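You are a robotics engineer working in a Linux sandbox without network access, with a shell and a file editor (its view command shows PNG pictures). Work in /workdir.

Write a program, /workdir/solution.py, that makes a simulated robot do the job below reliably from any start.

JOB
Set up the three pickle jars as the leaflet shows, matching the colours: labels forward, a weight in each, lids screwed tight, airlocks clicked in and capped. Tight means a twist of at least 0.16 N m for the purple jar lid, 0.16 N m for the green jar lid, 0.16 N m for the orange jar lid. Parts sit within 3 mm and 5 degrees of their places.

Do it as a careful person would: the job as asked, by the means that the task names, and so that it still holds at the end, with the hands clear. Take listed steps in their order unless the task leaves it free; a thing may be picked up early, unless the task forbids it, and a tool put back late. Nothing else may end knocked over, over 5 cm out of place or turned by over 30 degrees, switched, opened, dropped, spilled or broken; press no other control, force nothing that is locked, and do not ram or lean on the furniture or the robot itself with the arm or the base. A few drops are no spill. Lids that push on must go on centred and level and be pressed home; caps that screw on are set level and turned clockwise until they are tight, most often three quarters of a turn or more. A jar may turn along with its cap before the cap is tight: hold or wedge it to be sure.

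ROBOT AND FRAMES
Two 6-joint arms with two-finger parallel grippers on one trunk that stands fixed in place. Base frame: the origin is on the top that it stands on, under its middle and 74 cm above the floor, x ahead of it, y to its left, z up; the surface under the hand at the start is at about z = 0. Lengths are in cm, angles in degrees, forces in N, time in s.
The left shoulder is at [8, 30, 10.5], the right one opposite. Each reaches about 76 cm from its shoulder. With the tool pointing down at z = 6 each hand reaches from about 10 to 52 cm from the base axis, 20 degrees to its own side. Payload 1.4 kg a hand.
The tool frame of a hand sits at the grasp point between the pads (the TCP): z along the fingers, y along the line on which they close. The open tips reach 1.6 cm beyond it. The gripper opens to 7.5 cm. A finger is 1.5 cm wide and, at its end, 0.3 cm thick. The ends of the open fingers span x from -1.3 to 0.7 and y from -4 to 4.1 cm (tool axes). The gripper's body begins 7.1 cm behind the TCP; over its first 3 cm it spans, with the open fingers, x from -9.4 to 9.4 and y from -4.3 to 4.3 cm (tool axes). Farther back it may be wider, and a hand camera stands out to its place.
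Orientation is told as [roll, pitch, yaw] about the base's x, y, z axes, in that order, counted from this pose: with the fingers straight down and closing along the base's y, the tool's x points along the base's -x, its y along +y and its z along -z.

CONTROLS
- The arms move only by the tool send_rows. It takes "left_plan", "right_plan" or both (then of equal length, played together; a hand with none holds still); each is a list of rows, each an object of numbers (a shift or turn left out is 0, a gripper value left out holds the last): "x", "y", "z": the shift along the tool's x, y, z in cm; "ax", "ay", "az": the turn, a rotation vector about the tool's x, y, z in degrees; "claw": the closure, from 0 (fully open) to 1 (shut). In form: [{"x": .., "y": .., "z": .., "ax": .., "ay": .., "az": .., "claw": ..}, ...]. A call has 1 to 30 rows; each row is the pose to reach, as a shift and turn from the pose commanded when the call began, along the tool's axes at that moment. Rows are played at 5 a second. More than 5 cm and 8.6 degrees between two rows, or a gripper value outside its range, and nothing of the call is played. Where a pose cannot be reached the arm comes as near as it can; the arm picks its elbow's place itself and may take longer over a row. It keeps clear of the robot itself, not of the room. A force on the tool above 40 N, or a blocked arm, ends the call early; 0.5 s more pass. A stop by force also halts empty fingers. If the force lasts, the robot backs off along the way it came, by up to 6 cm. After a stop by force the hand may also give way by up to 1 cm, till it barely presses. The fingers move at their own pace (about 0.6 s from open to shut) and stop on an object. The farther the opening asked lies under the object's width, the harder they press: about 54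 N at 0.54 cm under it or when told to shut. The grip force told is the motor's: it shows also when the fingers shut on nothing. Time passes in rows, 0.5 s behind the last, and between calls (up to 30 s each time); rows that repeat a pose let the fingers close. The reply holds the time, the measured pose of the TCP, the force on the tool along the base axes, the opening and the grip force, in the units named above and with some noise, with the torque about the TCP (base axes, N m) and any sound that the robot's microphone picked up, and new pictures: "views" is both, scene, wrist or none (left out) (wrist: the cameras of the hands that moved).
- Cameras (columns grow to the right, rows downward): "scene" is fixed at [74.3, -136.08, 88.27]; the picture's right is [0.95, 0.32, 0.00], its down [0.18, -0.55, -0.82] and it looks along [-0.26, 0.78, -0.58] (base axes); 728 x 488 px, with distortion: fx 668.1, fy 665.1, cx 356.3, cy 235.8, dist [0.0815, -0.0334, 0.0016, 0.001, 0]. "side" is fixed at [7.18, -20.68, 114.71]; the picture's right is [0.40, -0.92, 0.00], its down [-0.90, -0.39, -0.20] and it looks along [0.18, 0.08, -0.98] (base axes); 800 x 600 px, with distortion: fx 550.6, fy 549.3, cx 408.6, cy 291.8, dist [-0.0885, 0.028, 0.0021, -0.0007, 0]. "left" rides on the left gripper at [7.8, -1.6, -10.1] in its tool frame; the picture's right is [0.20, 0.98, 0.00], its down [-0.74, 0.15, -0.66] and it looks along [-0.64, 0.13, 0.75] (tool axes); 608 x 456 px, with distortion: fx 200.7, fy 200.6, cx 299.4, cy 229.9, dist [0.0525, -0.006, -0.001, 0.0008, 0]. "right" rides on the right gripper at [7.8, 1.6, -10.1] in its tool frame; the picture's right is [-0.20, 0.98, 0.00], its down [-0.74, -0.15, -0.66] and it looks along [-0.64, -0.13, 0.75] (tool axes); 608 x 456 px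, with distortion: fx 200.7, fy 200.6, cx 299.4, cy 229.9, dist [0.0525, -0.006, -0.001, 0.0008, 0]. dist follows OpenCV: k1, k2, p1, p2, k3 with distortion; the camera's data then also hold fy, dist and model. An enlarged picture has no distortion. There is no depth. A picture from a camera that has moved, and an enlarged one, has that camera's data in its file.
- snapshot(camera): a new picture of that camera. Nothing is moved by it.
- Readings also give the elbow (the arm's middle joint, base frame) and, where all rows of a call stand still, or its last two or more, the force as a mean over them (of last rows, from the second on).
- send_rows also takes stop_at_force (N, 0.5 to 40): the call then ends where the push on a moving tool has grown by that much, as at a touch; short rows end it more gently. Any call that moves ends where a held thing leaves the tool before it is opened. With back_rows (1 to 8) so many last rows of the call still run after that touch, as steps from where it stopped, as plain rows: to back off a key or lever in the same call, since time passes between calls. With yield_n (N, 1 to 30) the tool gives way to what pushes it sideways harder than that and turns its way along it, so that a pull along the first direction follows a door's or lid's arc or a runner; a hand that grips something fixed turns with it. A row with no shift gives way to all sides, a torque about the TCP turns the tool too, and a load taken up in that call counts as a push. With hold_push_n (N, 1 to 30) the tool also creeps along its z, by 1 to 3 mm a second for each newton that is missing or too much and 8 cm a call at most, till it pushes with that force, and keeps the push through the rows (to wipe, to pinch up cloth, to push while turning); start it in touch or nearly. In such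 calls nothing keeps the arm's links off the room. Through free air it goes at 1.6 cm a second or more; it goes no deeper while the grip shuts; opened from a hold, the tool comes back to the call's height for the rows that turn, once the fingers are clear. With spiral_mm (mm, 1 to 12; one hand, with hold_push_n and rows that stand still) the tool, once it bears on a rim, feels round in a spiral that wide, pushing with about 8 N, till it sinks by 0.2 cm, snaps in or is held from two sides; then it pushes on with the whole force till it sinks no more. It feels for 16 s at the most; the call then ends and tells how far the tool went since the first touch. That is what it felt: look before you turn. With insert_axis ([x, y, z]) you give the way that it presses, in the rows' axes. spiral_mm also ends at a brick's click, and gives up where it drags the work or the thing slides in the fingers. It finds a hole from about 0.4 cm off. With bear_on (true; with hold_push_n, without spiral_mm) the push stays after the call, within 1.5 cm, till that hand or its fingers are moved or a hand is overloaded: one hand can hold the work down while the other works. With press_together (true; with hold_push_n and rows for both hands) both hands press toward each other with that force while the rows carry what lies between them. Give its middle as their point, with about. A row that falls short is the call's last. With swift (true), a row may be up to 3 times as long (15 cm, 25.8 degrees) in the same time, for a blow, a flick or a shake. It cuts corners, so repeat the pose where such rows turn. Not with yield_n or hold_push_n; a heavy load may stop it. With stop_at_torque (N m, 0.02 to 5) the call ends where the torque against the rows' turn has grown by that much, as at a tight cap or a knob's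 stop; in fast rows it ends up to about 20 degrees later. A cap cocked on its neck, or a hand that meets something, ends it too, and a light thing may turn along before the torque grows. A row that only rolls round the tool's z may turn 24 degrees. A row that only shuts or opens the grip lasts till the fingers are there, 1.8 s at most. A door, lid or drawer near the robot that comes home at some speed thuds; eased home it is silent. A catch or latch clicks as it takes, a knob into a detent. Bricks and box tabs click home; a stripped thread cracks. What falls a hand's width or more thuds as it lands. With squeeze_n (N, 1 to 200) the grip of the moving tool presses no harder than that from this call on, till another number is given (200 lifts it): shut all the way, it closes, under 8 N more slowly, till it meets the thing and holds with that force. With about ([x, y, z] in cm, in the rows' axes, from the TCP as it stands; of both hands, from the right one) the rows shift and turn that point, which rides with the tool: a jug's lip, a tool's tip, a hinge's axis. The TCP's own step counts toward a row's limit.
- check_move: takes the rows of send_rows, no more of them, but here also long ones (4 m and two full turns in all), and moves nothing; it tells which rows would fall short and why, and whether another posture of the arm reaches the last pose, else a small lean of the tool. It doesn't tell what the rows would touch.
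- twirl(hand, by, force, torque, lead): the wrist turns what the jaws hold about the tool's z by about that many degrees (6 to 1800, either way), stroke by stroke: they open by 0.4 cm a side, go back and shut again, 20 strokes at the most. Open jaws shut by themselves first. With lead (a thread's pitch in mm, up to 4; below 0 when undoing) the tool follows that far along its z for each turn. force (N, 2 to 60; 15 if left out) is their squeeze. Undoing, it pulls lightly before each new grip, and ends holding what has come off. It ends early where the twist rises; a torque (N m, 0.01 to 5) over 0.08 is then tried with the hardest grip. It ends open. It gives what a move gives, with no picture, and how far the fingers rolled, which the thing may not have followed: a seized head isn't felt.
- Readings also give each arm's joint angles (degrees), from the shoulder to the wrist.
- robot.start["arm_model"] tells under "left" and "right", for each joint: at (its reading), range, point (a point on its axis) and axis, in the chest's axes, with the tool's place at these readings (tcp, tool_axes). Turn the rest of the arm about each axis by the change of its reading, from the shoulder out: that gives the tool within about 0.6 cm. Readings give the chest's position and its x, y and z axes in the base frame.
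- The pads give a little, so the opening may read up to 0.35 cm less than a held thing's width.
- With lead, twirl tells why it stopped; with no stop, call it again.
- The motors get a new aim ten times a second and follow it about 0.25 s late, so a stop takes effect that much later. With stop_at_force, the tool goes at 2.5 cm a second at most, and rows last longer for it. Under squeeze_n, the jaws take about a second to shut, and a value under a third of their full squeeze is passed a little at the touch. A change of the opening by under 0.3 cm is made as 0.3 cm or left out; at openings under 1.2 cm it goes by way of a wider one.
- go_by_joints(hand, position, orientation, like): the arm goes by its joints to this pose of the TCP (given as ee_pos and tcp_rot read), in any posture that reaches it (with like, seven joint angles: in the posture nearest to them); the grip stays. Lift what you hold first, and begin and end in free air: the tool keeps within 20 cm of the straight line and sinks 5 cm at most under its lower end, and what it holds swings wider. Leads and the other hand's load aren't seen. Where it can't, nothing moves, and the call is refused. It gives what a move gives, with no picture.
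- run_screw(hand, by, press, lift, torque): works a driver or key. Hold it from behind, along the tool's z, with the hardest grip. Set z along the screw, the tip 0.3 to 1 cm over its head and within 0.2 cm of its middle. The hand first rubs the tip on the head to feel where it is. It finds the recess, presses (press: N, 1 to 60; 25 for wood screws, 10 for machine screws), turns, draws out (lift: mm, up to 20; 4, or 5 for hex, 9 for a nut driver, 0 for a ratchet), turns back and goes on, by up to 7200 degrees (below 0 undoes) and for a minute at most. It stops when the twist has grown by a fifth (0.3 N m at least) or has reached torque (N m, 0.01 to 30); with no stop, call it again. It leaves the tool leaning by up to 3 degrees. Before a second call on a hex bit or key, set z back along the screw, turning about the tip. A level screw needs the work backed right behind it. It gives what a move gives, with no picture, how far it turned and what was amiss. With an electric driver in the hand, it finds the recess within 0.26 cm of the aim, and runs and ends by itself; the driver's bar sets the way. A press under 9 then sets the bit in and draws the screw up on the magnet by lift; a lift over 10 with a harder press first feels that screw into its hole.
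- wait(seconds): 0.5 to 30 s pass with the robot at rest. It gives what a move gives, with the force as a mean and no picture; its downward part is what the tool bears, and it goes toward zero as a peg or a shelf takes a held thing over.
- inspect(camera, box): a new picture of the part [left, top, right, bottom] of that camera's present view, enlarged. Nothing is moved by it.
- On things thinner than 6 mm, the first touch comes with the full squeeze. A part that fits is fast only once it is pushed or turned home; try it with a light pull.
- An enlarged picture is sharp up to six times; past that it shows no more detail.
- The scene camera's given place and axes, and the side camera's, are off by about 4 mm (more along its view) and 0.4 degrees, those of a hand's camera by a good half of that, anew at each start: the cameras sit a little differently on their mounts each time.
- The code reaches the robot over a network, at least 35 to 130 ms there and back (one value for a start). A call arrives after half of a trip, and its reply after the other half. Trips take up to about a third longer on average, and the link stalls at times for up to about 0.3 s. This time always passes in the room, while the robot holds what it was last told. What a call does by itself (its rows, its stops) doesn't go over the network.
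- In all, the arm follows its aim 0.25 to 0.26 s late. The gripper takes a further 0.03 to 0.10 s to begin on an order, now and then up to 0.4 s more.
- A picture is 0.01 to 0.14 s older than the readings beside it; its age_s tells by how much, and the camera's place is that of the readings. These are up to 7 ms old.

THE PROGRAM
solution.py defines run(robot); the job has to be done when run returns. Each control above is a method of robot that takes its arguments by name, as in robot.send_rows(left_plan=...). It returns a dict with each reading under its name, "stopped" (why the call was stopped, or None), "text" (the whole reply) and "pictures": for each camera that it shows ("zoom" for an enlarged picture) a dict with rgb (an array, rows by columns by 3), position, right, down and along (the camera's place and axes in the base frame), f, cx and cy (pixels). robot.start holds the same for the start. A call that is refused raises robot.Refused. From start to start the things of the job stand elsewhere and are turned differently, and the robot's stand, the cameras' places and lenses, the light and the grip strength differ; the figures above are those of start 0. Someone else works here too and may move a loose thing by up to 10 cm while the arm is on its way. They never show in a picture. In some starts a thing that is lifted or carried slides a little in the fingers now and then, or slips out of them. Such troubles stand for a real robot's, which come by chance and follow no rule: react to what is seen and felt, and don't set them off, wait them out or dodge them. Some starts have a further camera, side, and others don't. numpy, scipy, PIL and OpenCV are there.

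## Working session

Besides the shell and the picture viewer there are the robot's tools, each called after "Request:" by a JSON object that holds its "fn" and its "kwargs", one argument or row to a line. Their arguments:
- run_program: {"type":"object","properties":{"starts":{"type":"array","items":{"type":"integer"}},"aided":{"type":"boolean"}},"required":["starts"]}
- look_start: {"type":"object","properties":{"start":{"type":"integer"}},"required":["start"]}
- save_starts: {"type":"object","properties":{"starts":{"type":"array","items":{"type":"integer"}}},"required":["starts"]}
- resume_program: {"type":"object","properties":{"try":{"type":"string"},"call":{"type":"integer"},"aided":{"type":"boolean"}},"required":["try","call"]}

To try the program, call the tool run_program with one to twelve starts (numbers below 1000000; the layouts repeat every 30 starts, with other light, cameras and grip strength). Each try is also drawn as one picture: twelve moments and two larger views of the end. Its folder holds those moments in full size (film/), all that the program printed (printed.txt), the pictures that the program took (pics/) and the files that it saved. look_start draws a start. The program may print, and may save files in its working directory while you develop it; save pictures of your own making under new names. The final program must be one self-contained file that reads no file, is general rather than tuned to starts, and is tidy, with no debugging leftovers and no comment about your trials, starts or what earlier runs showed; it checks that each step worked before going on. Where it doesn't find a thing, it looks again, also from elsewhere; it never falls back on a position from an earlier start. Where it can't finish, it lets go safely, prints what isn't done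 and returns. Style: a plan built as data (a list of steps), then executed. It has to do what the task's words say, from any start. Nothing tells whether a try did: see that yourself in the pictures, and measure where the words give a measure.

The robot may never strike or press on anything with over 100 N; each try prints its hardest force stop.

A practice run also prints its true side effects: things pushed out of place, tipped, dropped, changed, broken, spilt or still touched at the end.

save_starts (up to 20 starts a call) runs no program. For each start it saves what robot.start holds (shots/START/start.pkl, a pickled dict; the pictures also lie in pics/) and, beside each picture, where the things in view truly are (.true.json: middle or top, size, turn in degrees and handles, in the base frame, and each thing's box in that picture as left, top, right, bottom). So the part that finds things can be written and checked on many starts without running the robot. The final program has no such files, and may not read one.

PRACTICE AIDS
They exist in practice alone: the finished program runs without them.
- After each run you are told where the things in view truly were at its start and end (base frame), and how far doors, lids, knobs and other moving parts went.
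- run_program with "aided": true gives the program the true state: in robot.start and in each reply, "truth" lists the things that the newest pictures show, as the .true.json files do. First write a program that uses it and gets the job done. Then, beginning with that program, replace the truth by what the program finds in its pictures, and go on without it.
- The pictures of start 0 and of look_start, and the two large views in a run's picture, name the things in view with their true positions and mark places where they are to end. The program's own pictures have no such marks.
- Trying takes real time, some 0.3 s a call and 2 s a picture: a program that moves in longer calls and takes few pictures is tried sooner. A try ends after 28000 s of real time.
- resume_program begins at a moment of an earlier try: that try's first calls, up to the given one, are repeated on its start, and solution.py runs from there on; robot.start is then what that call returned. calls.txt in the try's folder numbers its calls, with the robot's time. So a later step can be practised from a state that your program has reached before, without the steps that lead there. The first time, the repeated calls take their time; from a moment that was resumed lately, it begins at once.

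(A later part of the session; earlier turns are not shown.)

View /tmp/m.png

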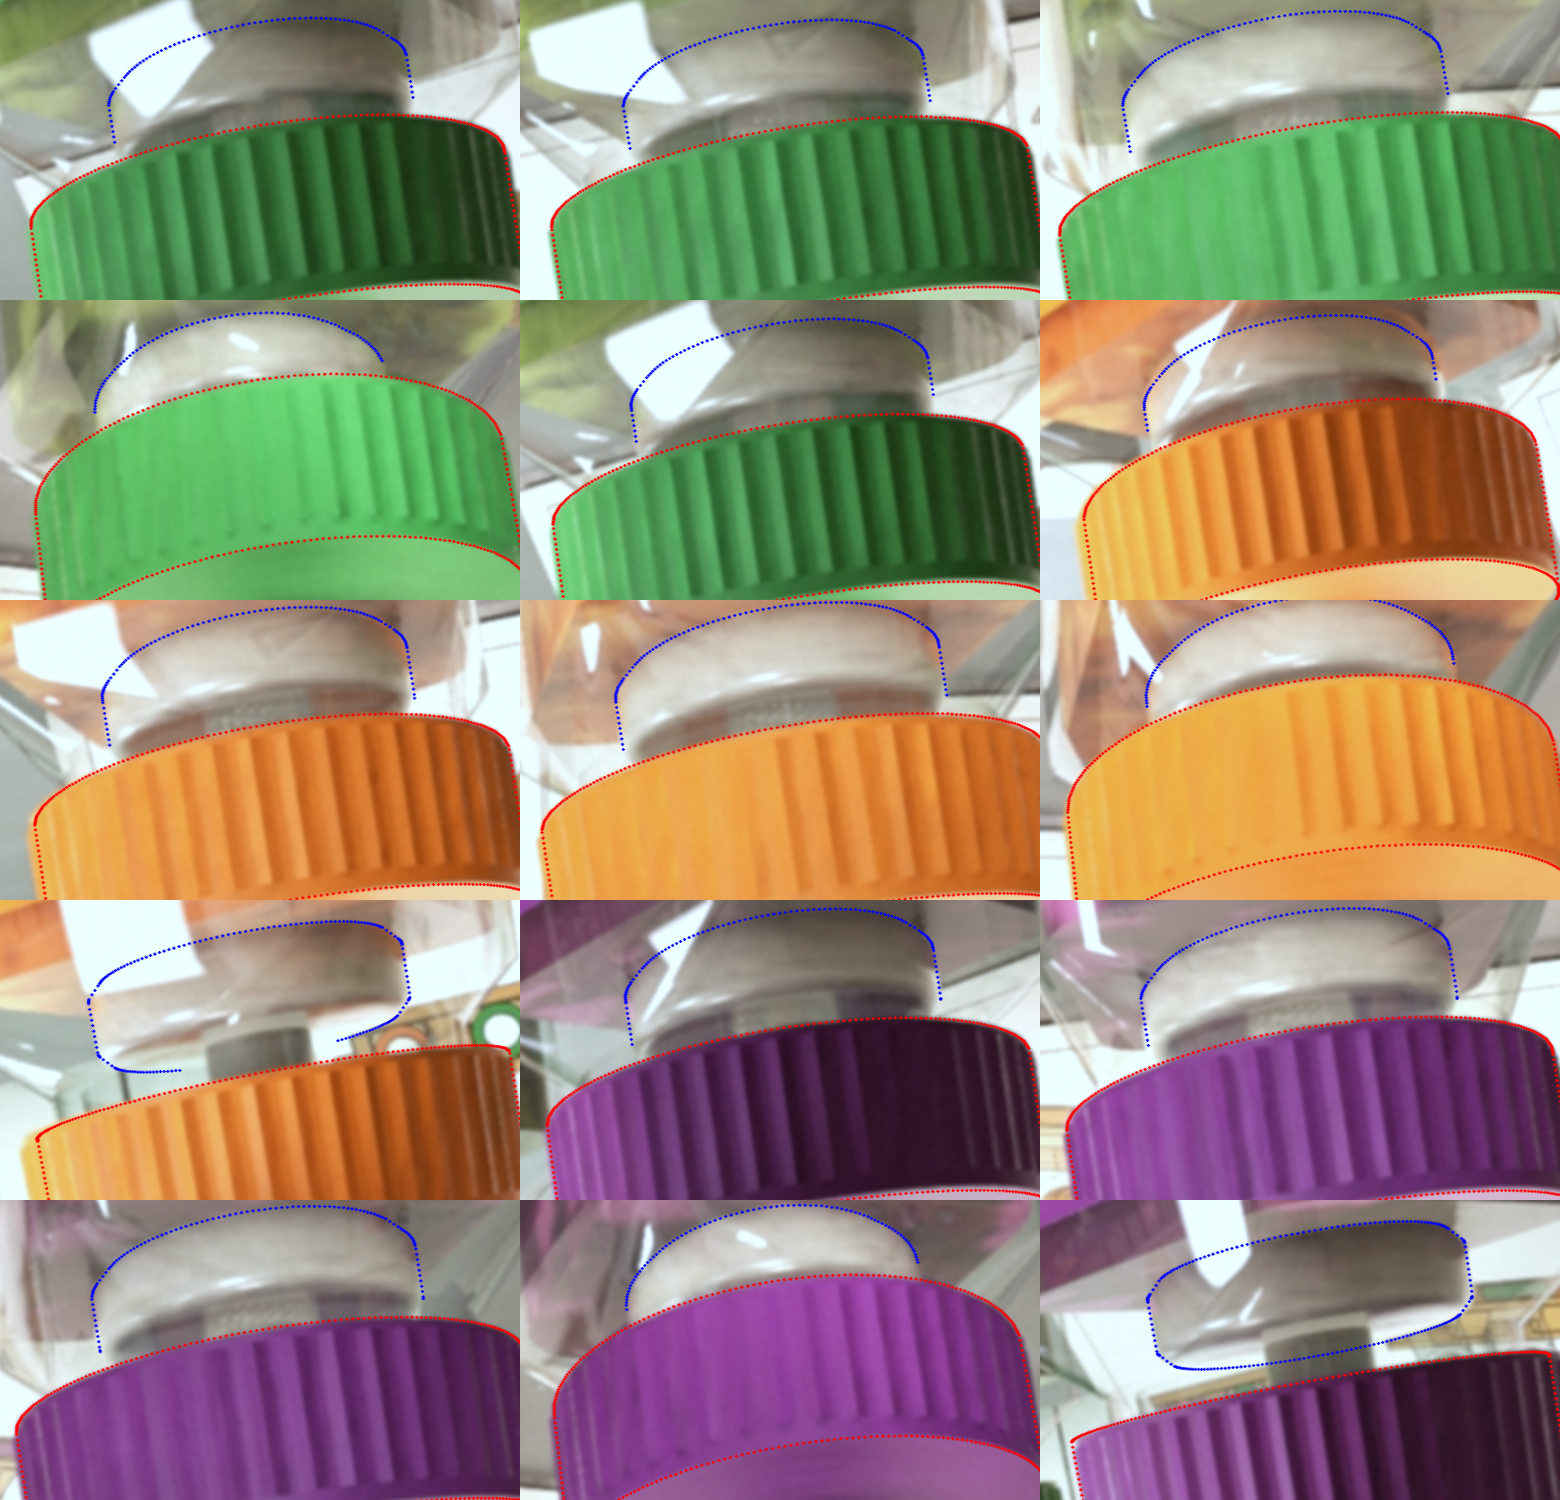

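```bash
cd /workdir; wc -l src/*; cat dev/wrapper_full.py; cat src/k_job.py
```

```text
   180 src/a_geometry.py
   110 src/b_robot.py
   122 src/c_things.py
   296 src/d_vision.py
   162 src/e_finding.py
   197 src/f_arm.py
   320 src/g_planning.py
   212 src/h_bench.py
   287 src/i_finder.py
   224 src/j_handling.py
   355 src/k_job.py
  2465 total
import sys, os; sys.path.insert(0,'/workdir/dev')
import full
def run(robot): full.run(robot, no_side=int(os.getcwd().split('start')[-1]) % 30 in (13, 22, 26, 15, 28))
# ---------------------------------------------------------------- the job

# How each part is set on its seat: how high over it the hand stops, the push that follows, and how high it then rests.
SETTING = {'jar': (0.5, 3, 0), 'weight': (0.3, 1.5, 0), 'lid': (1.1, 3, 0.8), 'airlock': (0.25, 0, 0.15), 'cap': (0.15, 3, 0)}
TWIST = 0.3  # N m; well over the 0.16 that count as tight
THREAD = 700  # about how far a lid turns from resting on its thread to tight
CENTRED = 0.13  # how near to its jar's axis a weight is set
ATTEMPTS = 10
BACKED_OFF = frame(-3.5 * Z)
# Where a part is aimed at, from its seat, in one try after another.
GROPING = np.vstack([np.zeros((2, 3)), 0.25 * spin(Z, [0, 180, 60, 240, 120, 300])[:, :3, 0]])


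class Job(Handler):
    def entries(self, thing, colour):
        """The poses from which a part goes into its seat."""
        return likenesses(thing, moved(self.seat(thing.kind, colour), (thing.shape.entry + 0.5) * Z))

    def order(self):
        """The pockets, beginning with the one that the others would stand in front of."""
        return sorted(COLOURS, key=lambda colour: -min(norm(place(self.seat('jar', colour)) - base) for base in BASES.values()))

    def in_its_turn(self, thing, colour):
        """The other things as they will stand when a part's turn comes."""
        turns = list(itertools.product(PARTS, self.order()))
        before = turns[:turns.index((thing.kind, colour))]
        return ([Thing(kind, pocket, self.seat(kind, pocket), pocket) for kind, pocket in before]
                + [other for other in self.besides(thing) if (other.kind, other.colour) not in before
                   and other.kind not in ('stand', *PARTS[:PARTS.index(thing.kind)])] + self.homes)

    def lay_out(self):
        """Fetch the parts that would be hard to reach once the jars stand in the rack."""
        for thing in sorted((thing for thing in self.things if thing.kind in PARTS and thing.loose),
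                            key=lambda thing: min(norm(thing.middle - base) for base in BASES.values())):
            colour = thing.colour or self.order()[-1]
            solids = self.among(self.in_its_turn(thing, colour))
            if taking_cost(thing, solids) < 5:
                continue
            rests = self.rests(thing, self.besides(thing))
            parking = {arm: grasp_costs(arm, thing, rests.reshape(-1, 4, 4), solids[arm]) for arm in solids}
            ending = {arm: grasp_costs(arm, thing, self.entries(thing, colour), solids[arm]) + fitting_costs(thing) for arm in solids}
            self.shift(thing, rests.reshape(-1, 4, 4), onward_costs(thing, rests, parking, ending))

    def aim(self, arm, kind, colour):
        """A seat as the arm has to aim at it from here, and how surely: 2 by the lid under it, 1 by the rack, else 0."""
        rack = self.sight_rack(arm)
        seat = self.seat(kind, colour) if rack is None else rack @ frame([self.pockets[colour], 0, SHAPES[kind].seat])
        if kind in ('airlock', 'cap') and place(arm.camera)[2] > SHAPES['lid'].seat + 3.3:
            lid = self.measure(arm, self.fitted('lid', colour), 0.4)
            if lid is not None and lean(lid) < 3:
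                off = place(lid) + (SHAPES[kind].seat - SHAPES['lid'].seat) * Z - place(seat)
                if norm(off[:2]) < 0.6 and abs(off[2]) < 0.7:
                    return moved(seat, off), 2
        return seat, int(rack is not None)

    def line_up(self, arm, colour, entry, offset):
        """Bring the load close over its seat, turned like the entry pose. Returns the pose that it is to sink to."""
        thing = arm.held
        turn = bearing(entry[:3, 0]) - bearing(self.seat(thing.kind, colour)[:3, 0])
        too_low = thing.shape.seat + 4.5 - place(arm.camera)[2]  # seen edge-on, a seat's distance is unsure
        if too_low > 0:
            with contextlib.suppress(Trouble):
                arm.settle(moved(arm.tool, too_low * Z), 0.4)
        aims = []
        for tolerance in (0.15, 0.1):
            aims.insert(0, self.aim(arm, thing.kind, colour))
            seat = moved(swung(max(aims, key=lambda aim: aim[1])[0], turn), offset)
            self.lower(arm, seat, thing.shape.entry + 0.6, tolerance)
            self.measure_held(arm)
        if thing.labels.argmax():
            raise Trouble(f'the label of the {thing} is not in front')
        self.lower(arm, seat, thing.shape.entry + 0.3, 0.07)
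        return seat

    def sink(self, arm, seat):
        """Lower the load into its seat. False if it has come down on the rim, or beside it."""
        height, push, rest = SETTING[arm.held.kind]
        if arm.held.kind in ROUND:
            arm.squeeze(LIGHT)
        with contextlib.suppress(Trouble):
            self.lower(arm, seat, height, 0.07 if arm.held.kind == 'weight' else 0.2)
            if push:
                arm.press(push)
        arm.check_load()
        if arm.held.kind == 'airlock' and norm((place(arm.load) - place(self.seat('airlock', arm.held.colour)))[:2]) > 0.8:
            return False
        return place(arm.load)[2] - place(seat)[2] < (rest + arm.held.shape.entry) / 2

    def insert(self, arm, colour):
        """Bring the load to its seat and sink it in. Returns the seat as the arm sees it."""
        entry = self.carry(arm, self.entries(arm.held, colour), 1.5)
        for offset in GROPING:
            seat = self.line_up(arm, colour, entry, offset)
            if self.sink(arm, seat):
                return moved(seat, -offset)
            arm.withdraw(1.5 * Z)
            self.measure_held(arm)
        raise Trouble(f'the {arm.held} does not go in')

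    def put_in(self, kind, colour):
        """Set a part on its seat, unless it is there."""
        if self.fitted(kind, colour):
            return
        parts = [thing for thing in self.find(kind) if thing.loose and thing.colour in (None, colour)]
        thing = min(parts, key=lambda thing: taking_cost(thing, self.among(self.besides(thing))))
        arm = self.bring(thing, self.entries(thing, colour), fitting_costs(thing)).arm
        snaps, rest = arm.snaps, SETTING[kind][2] * Z
        try:
            seat = self.insert(arm, colour)
            self.let_go(arm)
        except Slipped:
            seat = self.seat(kind, colour)
            if norm((place(arm.load) - place(seat))[:2]) > 4:
                raise
            arm.held = None  # it may have fallen onto its seat
            arm.withdraw(RISE[kind] * Z)
        thing.pose, thing.pocket, thing.clicked = moved(self.seat(kind, colour), rest), colour, arm.snaps > snaps
        self.confirm(arm, thing, moved(seat, rest))

    def confirm(self, arm, thing, expected):
        """Check that a part that has been let go stands at its place; in doubt, from other sides too."""
        astray = []
        for turn in (None, 0, 50, -50):
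            if turn is not None:
                self.face(arm, thing.middle, 8, bearing(thing.middle - BASES[arm.hand]) + turn)
                expected = thing.pose
            seen = self.measure(arm, thing, 0.5)
            seen = self.find_cocked(arm, thing) if seen is None else seen
            if seen is not None:
                off = place(seen) - place(expected)
                if norm(off[:2]) < (0.9 if thing.kind == 'weight' else 0.45) and abs(off[2]) < 0.6 and lean(seen) < 7:
                    return
                astray.append(seen)
            if len(astray) == 2:
                break
        if not astray:
            self.lose(thing)
        thing.pose, thing.pocket = astray[-1], None
        raise Trouble(f'the {thing} does not sit right')

    def reach_over(self, thing, height, tilts, opening):
        """Get an arm close to gripping a fitted part at a height, by the easiest of the tilts, the first being liked best.

        Returns the arm, the gripping pose, and where the part is seen.
        """
        azimuths, slants = grid(AZIMUTHS, tilts).T
        choices = frame(place(thing.pose) + height * Z) @ facing(azimuths, slants) @ frame(-Z)
        solids = self.among(self.besides(thing, self.fitted('jar', thing.pocket)))
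        costs = {arm: hardship(arm, np.stack([choices, choices @ BACKED_OFF], 1), opening, solids[arm]) @ [1, 0.3]
                 + np.abs(slants - tilts[0]) / 15 + 3 * (not arm.calibrated) for arm in solids}
        arm = min(costs, key=lambda arm: costs[arm].min())
        if not np.isfinite(costs[arm].min()):
            raise Trouble(f'the {thing} is out of reach')
        tool = choices[costs[arm].argmin()]
        self.engage(arm)
        arm.set_opening(opening)
        self.travel(arm, tool @ BACKED_OFF)
        seen = self.measure(arm, thing, 0.5)
        if seen is None:
            arm.shunned.append(tool)
            self.confirm(arm, thing, thing.pose)
            raise Trouble(f'the {thing} cannot be made out from this side')
        return arm, tool, seen

    def off_centre(self, arm, weight):
        """Where a weight is seen, and how far from the axis of its jar; that is None unless both are made out."""
        jar, points = self.fitted('jar', weight.pocket), weight.points()
        view = self.view(arm, weight, points + 0.75 * np.sign(points - weight.middle))
        disc = best_of(fit_resting(view, weight, moved(weight.pose, shift), 0.25) for shift in GROPING[1:])
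        view.screens.append(weight.points(disc.pose))
        shift = place(disc.pose) - place(weight.pose)
        starts = moved(jar.pose, [shift, shift * Z])
        glass = best_of(fit(view, jar, start, freedom(start, place(disc.pose), np.eye(3), [0.25, 0.25, 0.05], [1, 1, 2]))
                        for start in starts)
        to_disc = place(disc.pose @ frame(0.45 * Z)) - place(view.pose)
        to_axis = place(glass.pose @ frame((weight.shape.seat - jar.shape.seat + 0.45) * Z)) - place(view.pose)
        return place(disc.pose), to_disc * to_axis[2] / to_disc[2] - to_axis if min(disc.quality, glass.quality) > 0.5 else None

    def put_weight_in(self, colour):
        """Put a weight in a jar. It has play there, so it is taken anew and set right until it lies in the middle."""
        self.put_in('weight', colour)
        weight = self.fitted('weight', colour)
        arm, tool, _ = self.reach_over(weight, weight.shape.grip_z + 0.2, (22, 17, 27, 32, 40), 2.2)
        grasp, swerve = np.linalg.inv(weight.pose) @ tool, np.zeros(3)
        for count in range(5):
            seen, off = self.off_centre(arm, weight)
            if off is None or not CENTRED + 0.015 * count < norm(off) < 0.9:
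                return
            swerve += 0.6 * off * (count > 0)
            seat, _ = self.aim(arm, 'weight', colour)
            pose = moved(weight.pose, [*seen[:2], place(seat)[2]] - place(weight.pose))
            arm.settle(moved(pose @ grasp, 1.5 * Z), 0.1)
            self.take(arm, weight, pose, grasp, LIGHT)
            self.sink(arm, moved(pose, -off - swerve))
            self.let_go(arm)
            weight.pose = self.seat('weight', colour)

    def stroke(self, arm, lid, point):
        """The tool poses of the longest clockwise turn about a point on the lid."""
        azimuths = bearing(point - BASES[arm.hand]) + np.arange(60, -61, -5)
        strokes = []
        for tilt in (20, 25, 15, 30, 35, 40, 45):
            tools = frame(point) @ facing(azimuths, tilt) @ frame(-Z)
            easy = hardship(arm, tools, FULLY_OPEN, self.solids(arm, self.besides(lid))) < 3
            strokes += [tools[list(run)] for fine, run in itertools.groupby(range(len(tools)), easy.__getitem__) if fine]
        longest = max(strokes, key=lambda tools: min(len(tools), 19), default=())
        if len(longest) < 5:
            raise Trouble(f'there is no room to turn the {lid}')
        return longest

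    def turn_lid(self, lid, way):
        """Turn a lid stroke by stroke: down until it resists twice at the start of a stroke (way 1), or up till it is free (-1).

        The grip is light while the lid runs easily. Returns the arm.
        """
        arm, _, seen = self.reach_over(lid, lid.shape.grip_z, (20, 30, 40), FULLY_OPEN)
        point, first, stops = place(seen) + lid.shape.grip_z * Z, lid.turned, 0
        tools = self.stroke(arm, lid, point)[::way]
        self.travel(arm, within_limits(arm, tools[0] @ BACKED_OFF))
        while True:
            if lid.turned > first + 2 * THREAD or stops > 3:
                raise Trouble(f'the {lid} does not turn as it should')
            sunk = SETTING['lid'][2] * np.diff(np.clip([first, lid.turned], 0, THREAD)) / THREAD
            arm.settle(moved(tools[0], -sunk * Z), 0.15)
            arm.grip(lid, LIGHT)
            if stops or lid.turned > THREAD or way < 0 and lid.turned == first:
                arm.squeeze(30)
            start = arm.tool
            turns = turned(start, np.outer(-5 * way * np.arange(1, len(tools)), Z), point)
            stopped = arm.follow(turns, stop_at_torque=TWIST if way > 0 else 5 * TWIST, **arm.pushing(3))
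            angle = norm(between(start, arm.tool)[3:])
            lid.turned += way * angle
            stops = stops + 1 if 'torque' in (stopped or '') and angle < 20 else 0
            arm.release(7.2)
            if stops == 2 and way > 0 or lid.turned < -90:
                break
            arm.follow(np.array([*turns[:int(angle / 5)][::-1], start]))
        arm.withdraw(RISE['lid'] * Z)
        lid.pose = moved(self.seat('lid', lid.pocket), (way < 0) * SETTING['lid'][2] * Z)
        return arm

    def take_lid_off(self, lid):
        self.turn_lid(lid, -1)
        lid.pocket, lid.turned = None, 0.0
        rests = self.rests(lid, self.besides(lid)).reshape(-1, 4, 4)
        self.shift(lid, rests, 0.03 * norm(place(rests) - lid.middle))

    def screw_lid(self, colour):
        self.put_in('lid', colour)
        lid = self.fitted('lid', colour)
        arm = self.turn_lid(lid, 1)
        self.confirm(arm, lid, self.aim(arm, 'lid', colour)[0])

    def click_airlock(self, colour):
        """Set the airlock into its grommet, take it anew from above and press it home."""
        self.put_in('airlock', colour)
        airlock = self.fitted('airlock', colour)
        if airlock.clicked:
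            return
        opening = airlock.shape.grip_width + PLAY['airlock']
        arm, tool, seen = self.reach_over(airlock, 5.6, (15, 10, 20, 30, 40), opening)
        arm.settle(moved(tool, place(seen @ frame(5.6 * Z)) - place(airlock.pose) - 5.6 * Z), 0.1)
        arm.grip(airlock, LIGHT)
        arm.squeeze(200)
        snaps = arm.snaps
        arm.bear_down(32)
        airlock.clicked = arm.snaps > snaps
        arm.release(opening)
        arm.withdraw(3 * Z)
        if not airlock.clicked:
            raise Trouble(f'the {airlock} has not clicked')
        airlock.pose = self.seat('airlock', colour)

    def put_stand_back(self):
        """Put the airlock stand back, if it has been set aside or pushed."""
        for stand, home in zip(self.find('stand'), self.homes):
            change = between(home.pose, stand.pose)
            if norm(change[:3]) > 3 or norm(change[3:]) > 18:
                self.shift(stand, home.pose[None])

    def check_stand(self):
        """Look at the airlock stand anew, and put it back if need be."""
        self.clear_hands()
        for stand in self.find('stand'):
            self.things.remove(stand)
            if not self.seek_large('stand', self.cameras) and any(self.measure(eye, stand) is not None for eye in self.cameras):
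                self.things.append(stand)
        if self.homes and not any(self.seek_large('stand', eyes) for eyes in self.poses_to_search_from()):
            raise Trouble('the airlock stand is not in sight')
        self.put_stand_back()

    def empty_hands(self):
        """Set down, straight below, whatever is still held."""
        for arm in self.arms.values():
            if arm.held:
                arm.move(moved(arm.tool, -place(arm.tool)[2] * Z), 0.5, stop_at_force=GENTLE)
                self.let_go(arm)

    def clear_hands(self):
        for arm in self.arms.values():
            self.park(arm)

    def plan(self):
        """The steps of the job, each as what it is to do and a call that does it."""
        per_jar = [('stand the {} jar in its pocket, label forward', functools.partial(self.put_in, 'jar')),
                   ('put a weight in the {} jar', self.put_weight_in),
                   ('screw the {} lid on', self.screw_lid),
                   ('click the {} airlock in', self.click_airlock),
                   ('cap the {} airlock', functools.partial(self.put_in, 'cap'))]
        return [('bring the parts within reach', self.lay_out),
                ('put the airlock stand back', self.put_stand_back),
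                *((text.format(colour), functools.partial(action, colour)) for text, action in per_jar for colour in self.order()),
                ('see that the airlock stand is at its place', self.check_stand),
                ('take the hands away', self.clear_hands)]

    def attempt(self, action):
        """Do a step, anew after any trouble. Returns the last trouble if it stays undone."""
        trouble = None
        for _ in range(ATTEMPTS):
            try:
                if trouble:
                    self.recover()
                if self.arms['right'].calibrated and (trouble or self.missing()):
                    self.search()
                    self.set_upright()
                return action()
            except (Trouble, self.robot.Refused) as error:
                if isinstance(trouble, NotFound) and isinstance(error, NotFound):
                    return error
                trouble = error
        return trouble

    def execute(self, steps):
        """Do the steps in their order. True if all are done."""
        for index, (_, action) in enumerate(steps):
            trouble = self.attempt(action)
            if trouble:
                self.give_up()
                print(f'Stopped, because {trouble}. Not done:', *(text for text, _ in steps[index:]), sep='\n- ')
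                return False
        return True

    def give_up(self):
        for action in (self.recover, self.put_stand_back, self.empty_hands, self.clear_hands):
            with contextlib.suppress(Trouble, self.robot.Refused):
                action()


def run(robot):
    job = Job(robot)
    looking = [('find the rack', job.survey), ("read the rack's labels", job.read_rack)]
    if job.execute(looking) and job.execute(job.plan()):
        print('The three jars are set up.')
    else:
        print('The job is not finished.')
```

```bash
cd /workdir; cat src/j_handling.py
```

```text
# ---------------------------------------------------------------- taking things up and bringing them somewhere

SQUEEZE = {'jar': 50, 'weight': 40, 'lid': 40, 'airlock': 40, 'cap': 20, 'stand': 40}
TIPPING = {'jar': 0, 'weight': 48, 'lid': 15, 'cap': 15}  # a lean from which a part safely drops onto its foot


class Handler(Finder):
    def __init__(self, robot):
        super().__init__(robot)
        self.under_way = []  # things for which others are being cleared away

    def among(self, things):
        """For each arm, the solids that it has to keep clear of among these things."""
        return {arm: self.solids(arm, things) for arm in self.arms.values()}

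    def rests(self, thing, others, tilt=None):
        """Poses, by spot and yaw, amid the things and so on the table, at the spots where a thing has room."""
        amid = cv2.convexHull(np.float32([other.middle[:2] for other in self.things] + [base[:2] for base in BASES.values()]))
        spots = np.array([spot for spot in grid(np.arange(8, 70, 4), np.arange(-72, 72, 4))
                          if cv2.pointPolygonTest(amid, tuple(spot), True) > 0])
        poses = resting(thing, spots, np.arange(0, 360, 30.0), tilt)
        room = room_round(thing, poses, ROBOT_SOLIDS + solids_of(others + self.homes))
        return poses[np.argsort(-room.max(1))[:max(12, (room.max(1) > 3.5).sum())]]

    def next_move(self, thing, goals, extras, others):
        """The next move that brings a thing nearer to one of the goals among these other things, or None."""
        return cheapest_move(thing, goals, extras, self.rests(thing, others), self.among(others))

    def bring(self, thing, goals, extras):
        """Take a thing up so that it can go to one of the goals. Returns the move that has begun."""
        for _ in range(30):
            self.review(thing)
            if thing.kind == 'jar' and not thing.upset:
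                self.read_label(thing)
            move = self.next_move(thing, goals, extras, self.besides(thing))
            if move is None:
                self.get_at(thing, goals, extras)
            elif self.pick(thing, move):
                if move.final:
                    return move
                self.put_down(move.arm, move.end[None])
        raise Trouble(f'the {thing} could not be taken up')

    def shift(self, thing, goals, extras=0.0):
        """Put a thing on the table at one of the goals."""
        move = self.bring(thing, goals, np.reshape(extras, (-1, 1)))
        self.put_down(move.arm, move.end[None])

    def approach(self, arm, thing, hover, opening):
        """Go to a pose over a thing and measure it. Returns its pose, or None if it lies otherwise than planned."""
        self.engage(arm)
        arm.set_opening(opening)
        self.travel(arm, hover)
        return self.sight(arm, thing, 1.0)

    def sight(self, arm, thing, doubt):
        """The pose of a thing under the hand, or None if it lies otherwise than was thought."""
        before = thing.pose @ frame(thing.shape.middle * Z)
        seen = self.measure(arm, thing, doubt)
        if seen is None:
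            arm.shunned.append(arm.tool)
            self.lose(thing)
        change = between(before, thing.pose @ frame(thing.shape.middle * Z))
        if norm(change[:3]) < 1.0 and norm(change[3:]) < 6:
            return None if thing.labels.argmax() else seen
        thing.labels = 0.5 * thing.labels
        return None

    def take(self, arm, thing, pose, grasp, squeeze):
        """Come down on a thing that lies at this pose, and shut the fingers on it."""
        arm.settle(moved(pose @ grasp, 0.5 * Z), 0.4)
        arm.settle(pose @ grasp, 0.15)
        arm.grip(thing, squeeze, width_for(thing, grasp))
        arm.held, arm.hold = thing, np.linalg.inv(arm.tool) @ pose
        arm.hold[1, 3] -= place(arm.hold @ grasp @ frame(Z))[1]
        arm.first_hold = arm.hold

    def pick(self, thing, move):
        """Take a thing and lift it. False if that has to be planned anew."""
        arm, rise = move.arm, RISE[thing.kind] * Z
        thing.pose = move.start
        seen = self.approach(arm, thing, moved(move.tools[0], rise), opening_for(thing, move.grasp))
        if seen is None:
            return False
        arm.settle(moved(seen @ move.grasp, rise), 0.2)
        seen = self.sight(arm, thing, 0.5)
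        if seen is None:
            return False
        arm.shunned.append(move.tools[0])
        self.take(arm, thing, seen, move.grasp, SQUEEZE[thing.kind])
        arm.shunned.pop()
        arm.withdraw(3 * Z)
        self.measure_held(arm)
        shift, turn = slide(arm.first_hold, arm.hold)
        if shift > 1.0 or turn > 12:
            if thing.points(seen)[:, 2].min() > RACK_TOP:
                self.set_aside(arm)
            else:
                self.touch_down(arm, seen)
        return arm.held is not None

    def easiest(self, arm, ends, extras=0.0):
        """Of these poses, the one to which the arm best brings its load as that sits in the fingers."""
        grasp = np.linalg.inv(arm.hold)
        tools, solids, opening = ends @ grasp, self.solids(arm), opening_for(arm.held, grasp)
        costs = extras + hardship(arm, tools, opening, solids, 0.1) + 0.3 * hardship(arm, moved(tools, 3 * Z), opening, solids, 0.1)
        if not np.isfinite(costs.min()):
            raise Askew(f'the {arm.held} sits too askew in the fingers')
        return ends[costs.argmin()]

    def carry(self, arm, ends, height, extras=0.0):
        """Bring the load to a height over the easiest of these poses, which is returned."""
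        end = self.easiest(arm, ends, extras)
        self.travel(arm, moved(end @ np.linalg.inv(arm.hold), height * Z))
        self.measure_held(arm)
        return self.easiest(arm, end[None])

    def lower(self, arm, pose, height, tolerance):
        """Bring the load to a height over a pose close by."""
        arm.settle(moved(pose @ np.linalg.inv(arm.hold), height * Z), tolerance)

    def let_go(self, arm):
        arm.check_load()
        thing = arm.held
        thing.pose, arm.held = arm.load, None
        arm.release(min(FULLY_OPEN, arm.opening + (0.75 if thing.kind == 'weight' else 1.65)))
        arm.withdraw(RISE[thing.kind] * Z)

    def put_down(self, arm, ends, extras=0.0):
        try:
            end = self.carry(arm, ends, 3, extras)
        except Askew:
            arm.hold = arm.first_hold
            end = self.easiest(arm, ends, extras)
            self.travel(arm, moved(end @ np.linalg.inv(arm.hold), 4 * Z))
        self.touch_down(arm, end)

    def touch_down(self, arm, end):
        """Lower the load until it rests on the table at about this pose, and let it go."""
        thing = arm.held
        with contextlib.suppress(Trouble):
            self.lower(arm, end, 0.7, 0.25)
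        arm.check_load()
        arm.press(2)
        self.let_go(arm)
        tips = thing.kind in ROUND and 12 < lean(end) < 60
        thing.pose = frame(place(end) * [1, 1, 0]) if tips else end
        self.sight(arm, thing, 1.0)

    def set_aside(self, arm):
        """Put the load down at a free spot close by."""
        thing = arm.held
        rests = self.rests(thing, self.besides(thing)).reshape(-1, 4, 4)
        room = room_round(thing, rests, self.solids(arm))
        self.put_down(arm, rests, np.where(room < 0.5, np.inf, 3 * ramp(room, 3.5, 0) + 0.03 * norm(place(rests) - place(arm.tool))))

    def set_upright(self):
        """Turn the parts that have fallen over back onto their feet; those on their heads by way of their sides."""
        for thing in self.things * 2:
            if thing.upset:
                tilt = 90 if lean(thing.pose) > 150 else TIPPING[thing.kind]
                rests = self.rests(thing, self.besides(thing), tilt).reshape(-1, 4, 4)
                self.shift(thing, rests, 0.03 * norm(place(rests) - thing.middle))

    def recover(self):
        """After trouble, get both hands empty and clear of things."""
        for arm in self.arms.values():
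            arm.take(self.robot.wait(seconds=0.5))
            if arm.has_lost_load:
                self.forget(arm.held)
                arm.held = None
            elif arm.gripping and not arm.held and arm.opening > 0.5:
                arm.set_opening(arm.opening + 1.6)
            self.rise(arm)
            if arm.held:
                self.measure_held(arm)
                self.set_aside(arm)

    def get_at(self, thing, goals, extras):
        """Drag a thing that cannot be taken up where it lies, or clear away something that is in the way."""
        ends = np.array([thing.middle, place(goals[0])])
        near = sorted((other for other in self.besides(thing, *self.under_way) if other.loose),
                      key=lambda other: min(solid.distance(ends).min() for solid in other.solids()))
        for away in [[]] + [[other] for other in near[:5]] + [near[:count] for count in (2, 3, 5, len(near))]:
            others = self.besides(thing, *away)
            action = away and self.next_move(thing, goals, extras, others) or cheapest_drag(thing, self.among(others))
            if action:
                return self.clear_for(thing, action, away) if away else self.drag(thing, action)
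        self.forget(thing)
        raise Trouble(f'the {thing} is out of reach')

    def clear_for(self, thing, action, blockers):
        """Set aside the one of the blockers that is most in the way of an action."""
        arm, tools = action.arm, action.tools
        needed = np.concatenate([carried(tools, hand_balls(arm.hand, FULLY_OPEN)), arm_balls(arm.hand, backward(arm.hand, tools))], 1)
        needed = np.vstack([*needed, as_balls(thing.points())])
        blocker = min(blockers, key=lambda other: clearance(needed, other.solids(), 20))
        rests = self.rests(blocker, self.besides(blocker)).reshape(-1, 4, 4)
        gaps = np.array([clearance(needed, blocker.solids(rest), 6) for rest in rests])
        if blocker.kind == 'stand':
            gaps[rests[:, :3, 0] @ self.homes[0].pose[:3, 0] < 0.2] = 0
        self.under_way.append(thing)
        try:
            self.shift(blocker, rests, np.where(gaps < 2, np.inf, 6 - gaps + 0.03 * norm(place(rests) - blocker.middle)))
        finally:
            self.under_way.pop()

    def drag(self, thing, drag):
        arm = drag.arm
        seen = self.approach(arm, thing, drag.tools[1], 0)
        if seen is None:
            return
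        hook = moved(drag.hook, thing.middle * [1, 1, 0] + (place(seen) - place(thing.pose)))
        arm.settle(moved(hook, 0.6 * Z), 0.3)
        arm.press(2)
        arm.move(moved(arm.tool, drag.pull), 0.3, **arm.pushing(2))
        arm.withdraw(4 * Z)
        for pose in moved(thing.pose, np.outer((1, 0.5, 0), drag.gain)):
            thing.pose = pose
            if self.measure(arm, thing, 1.5) is not None:
                return
        self.lose(thing)
```

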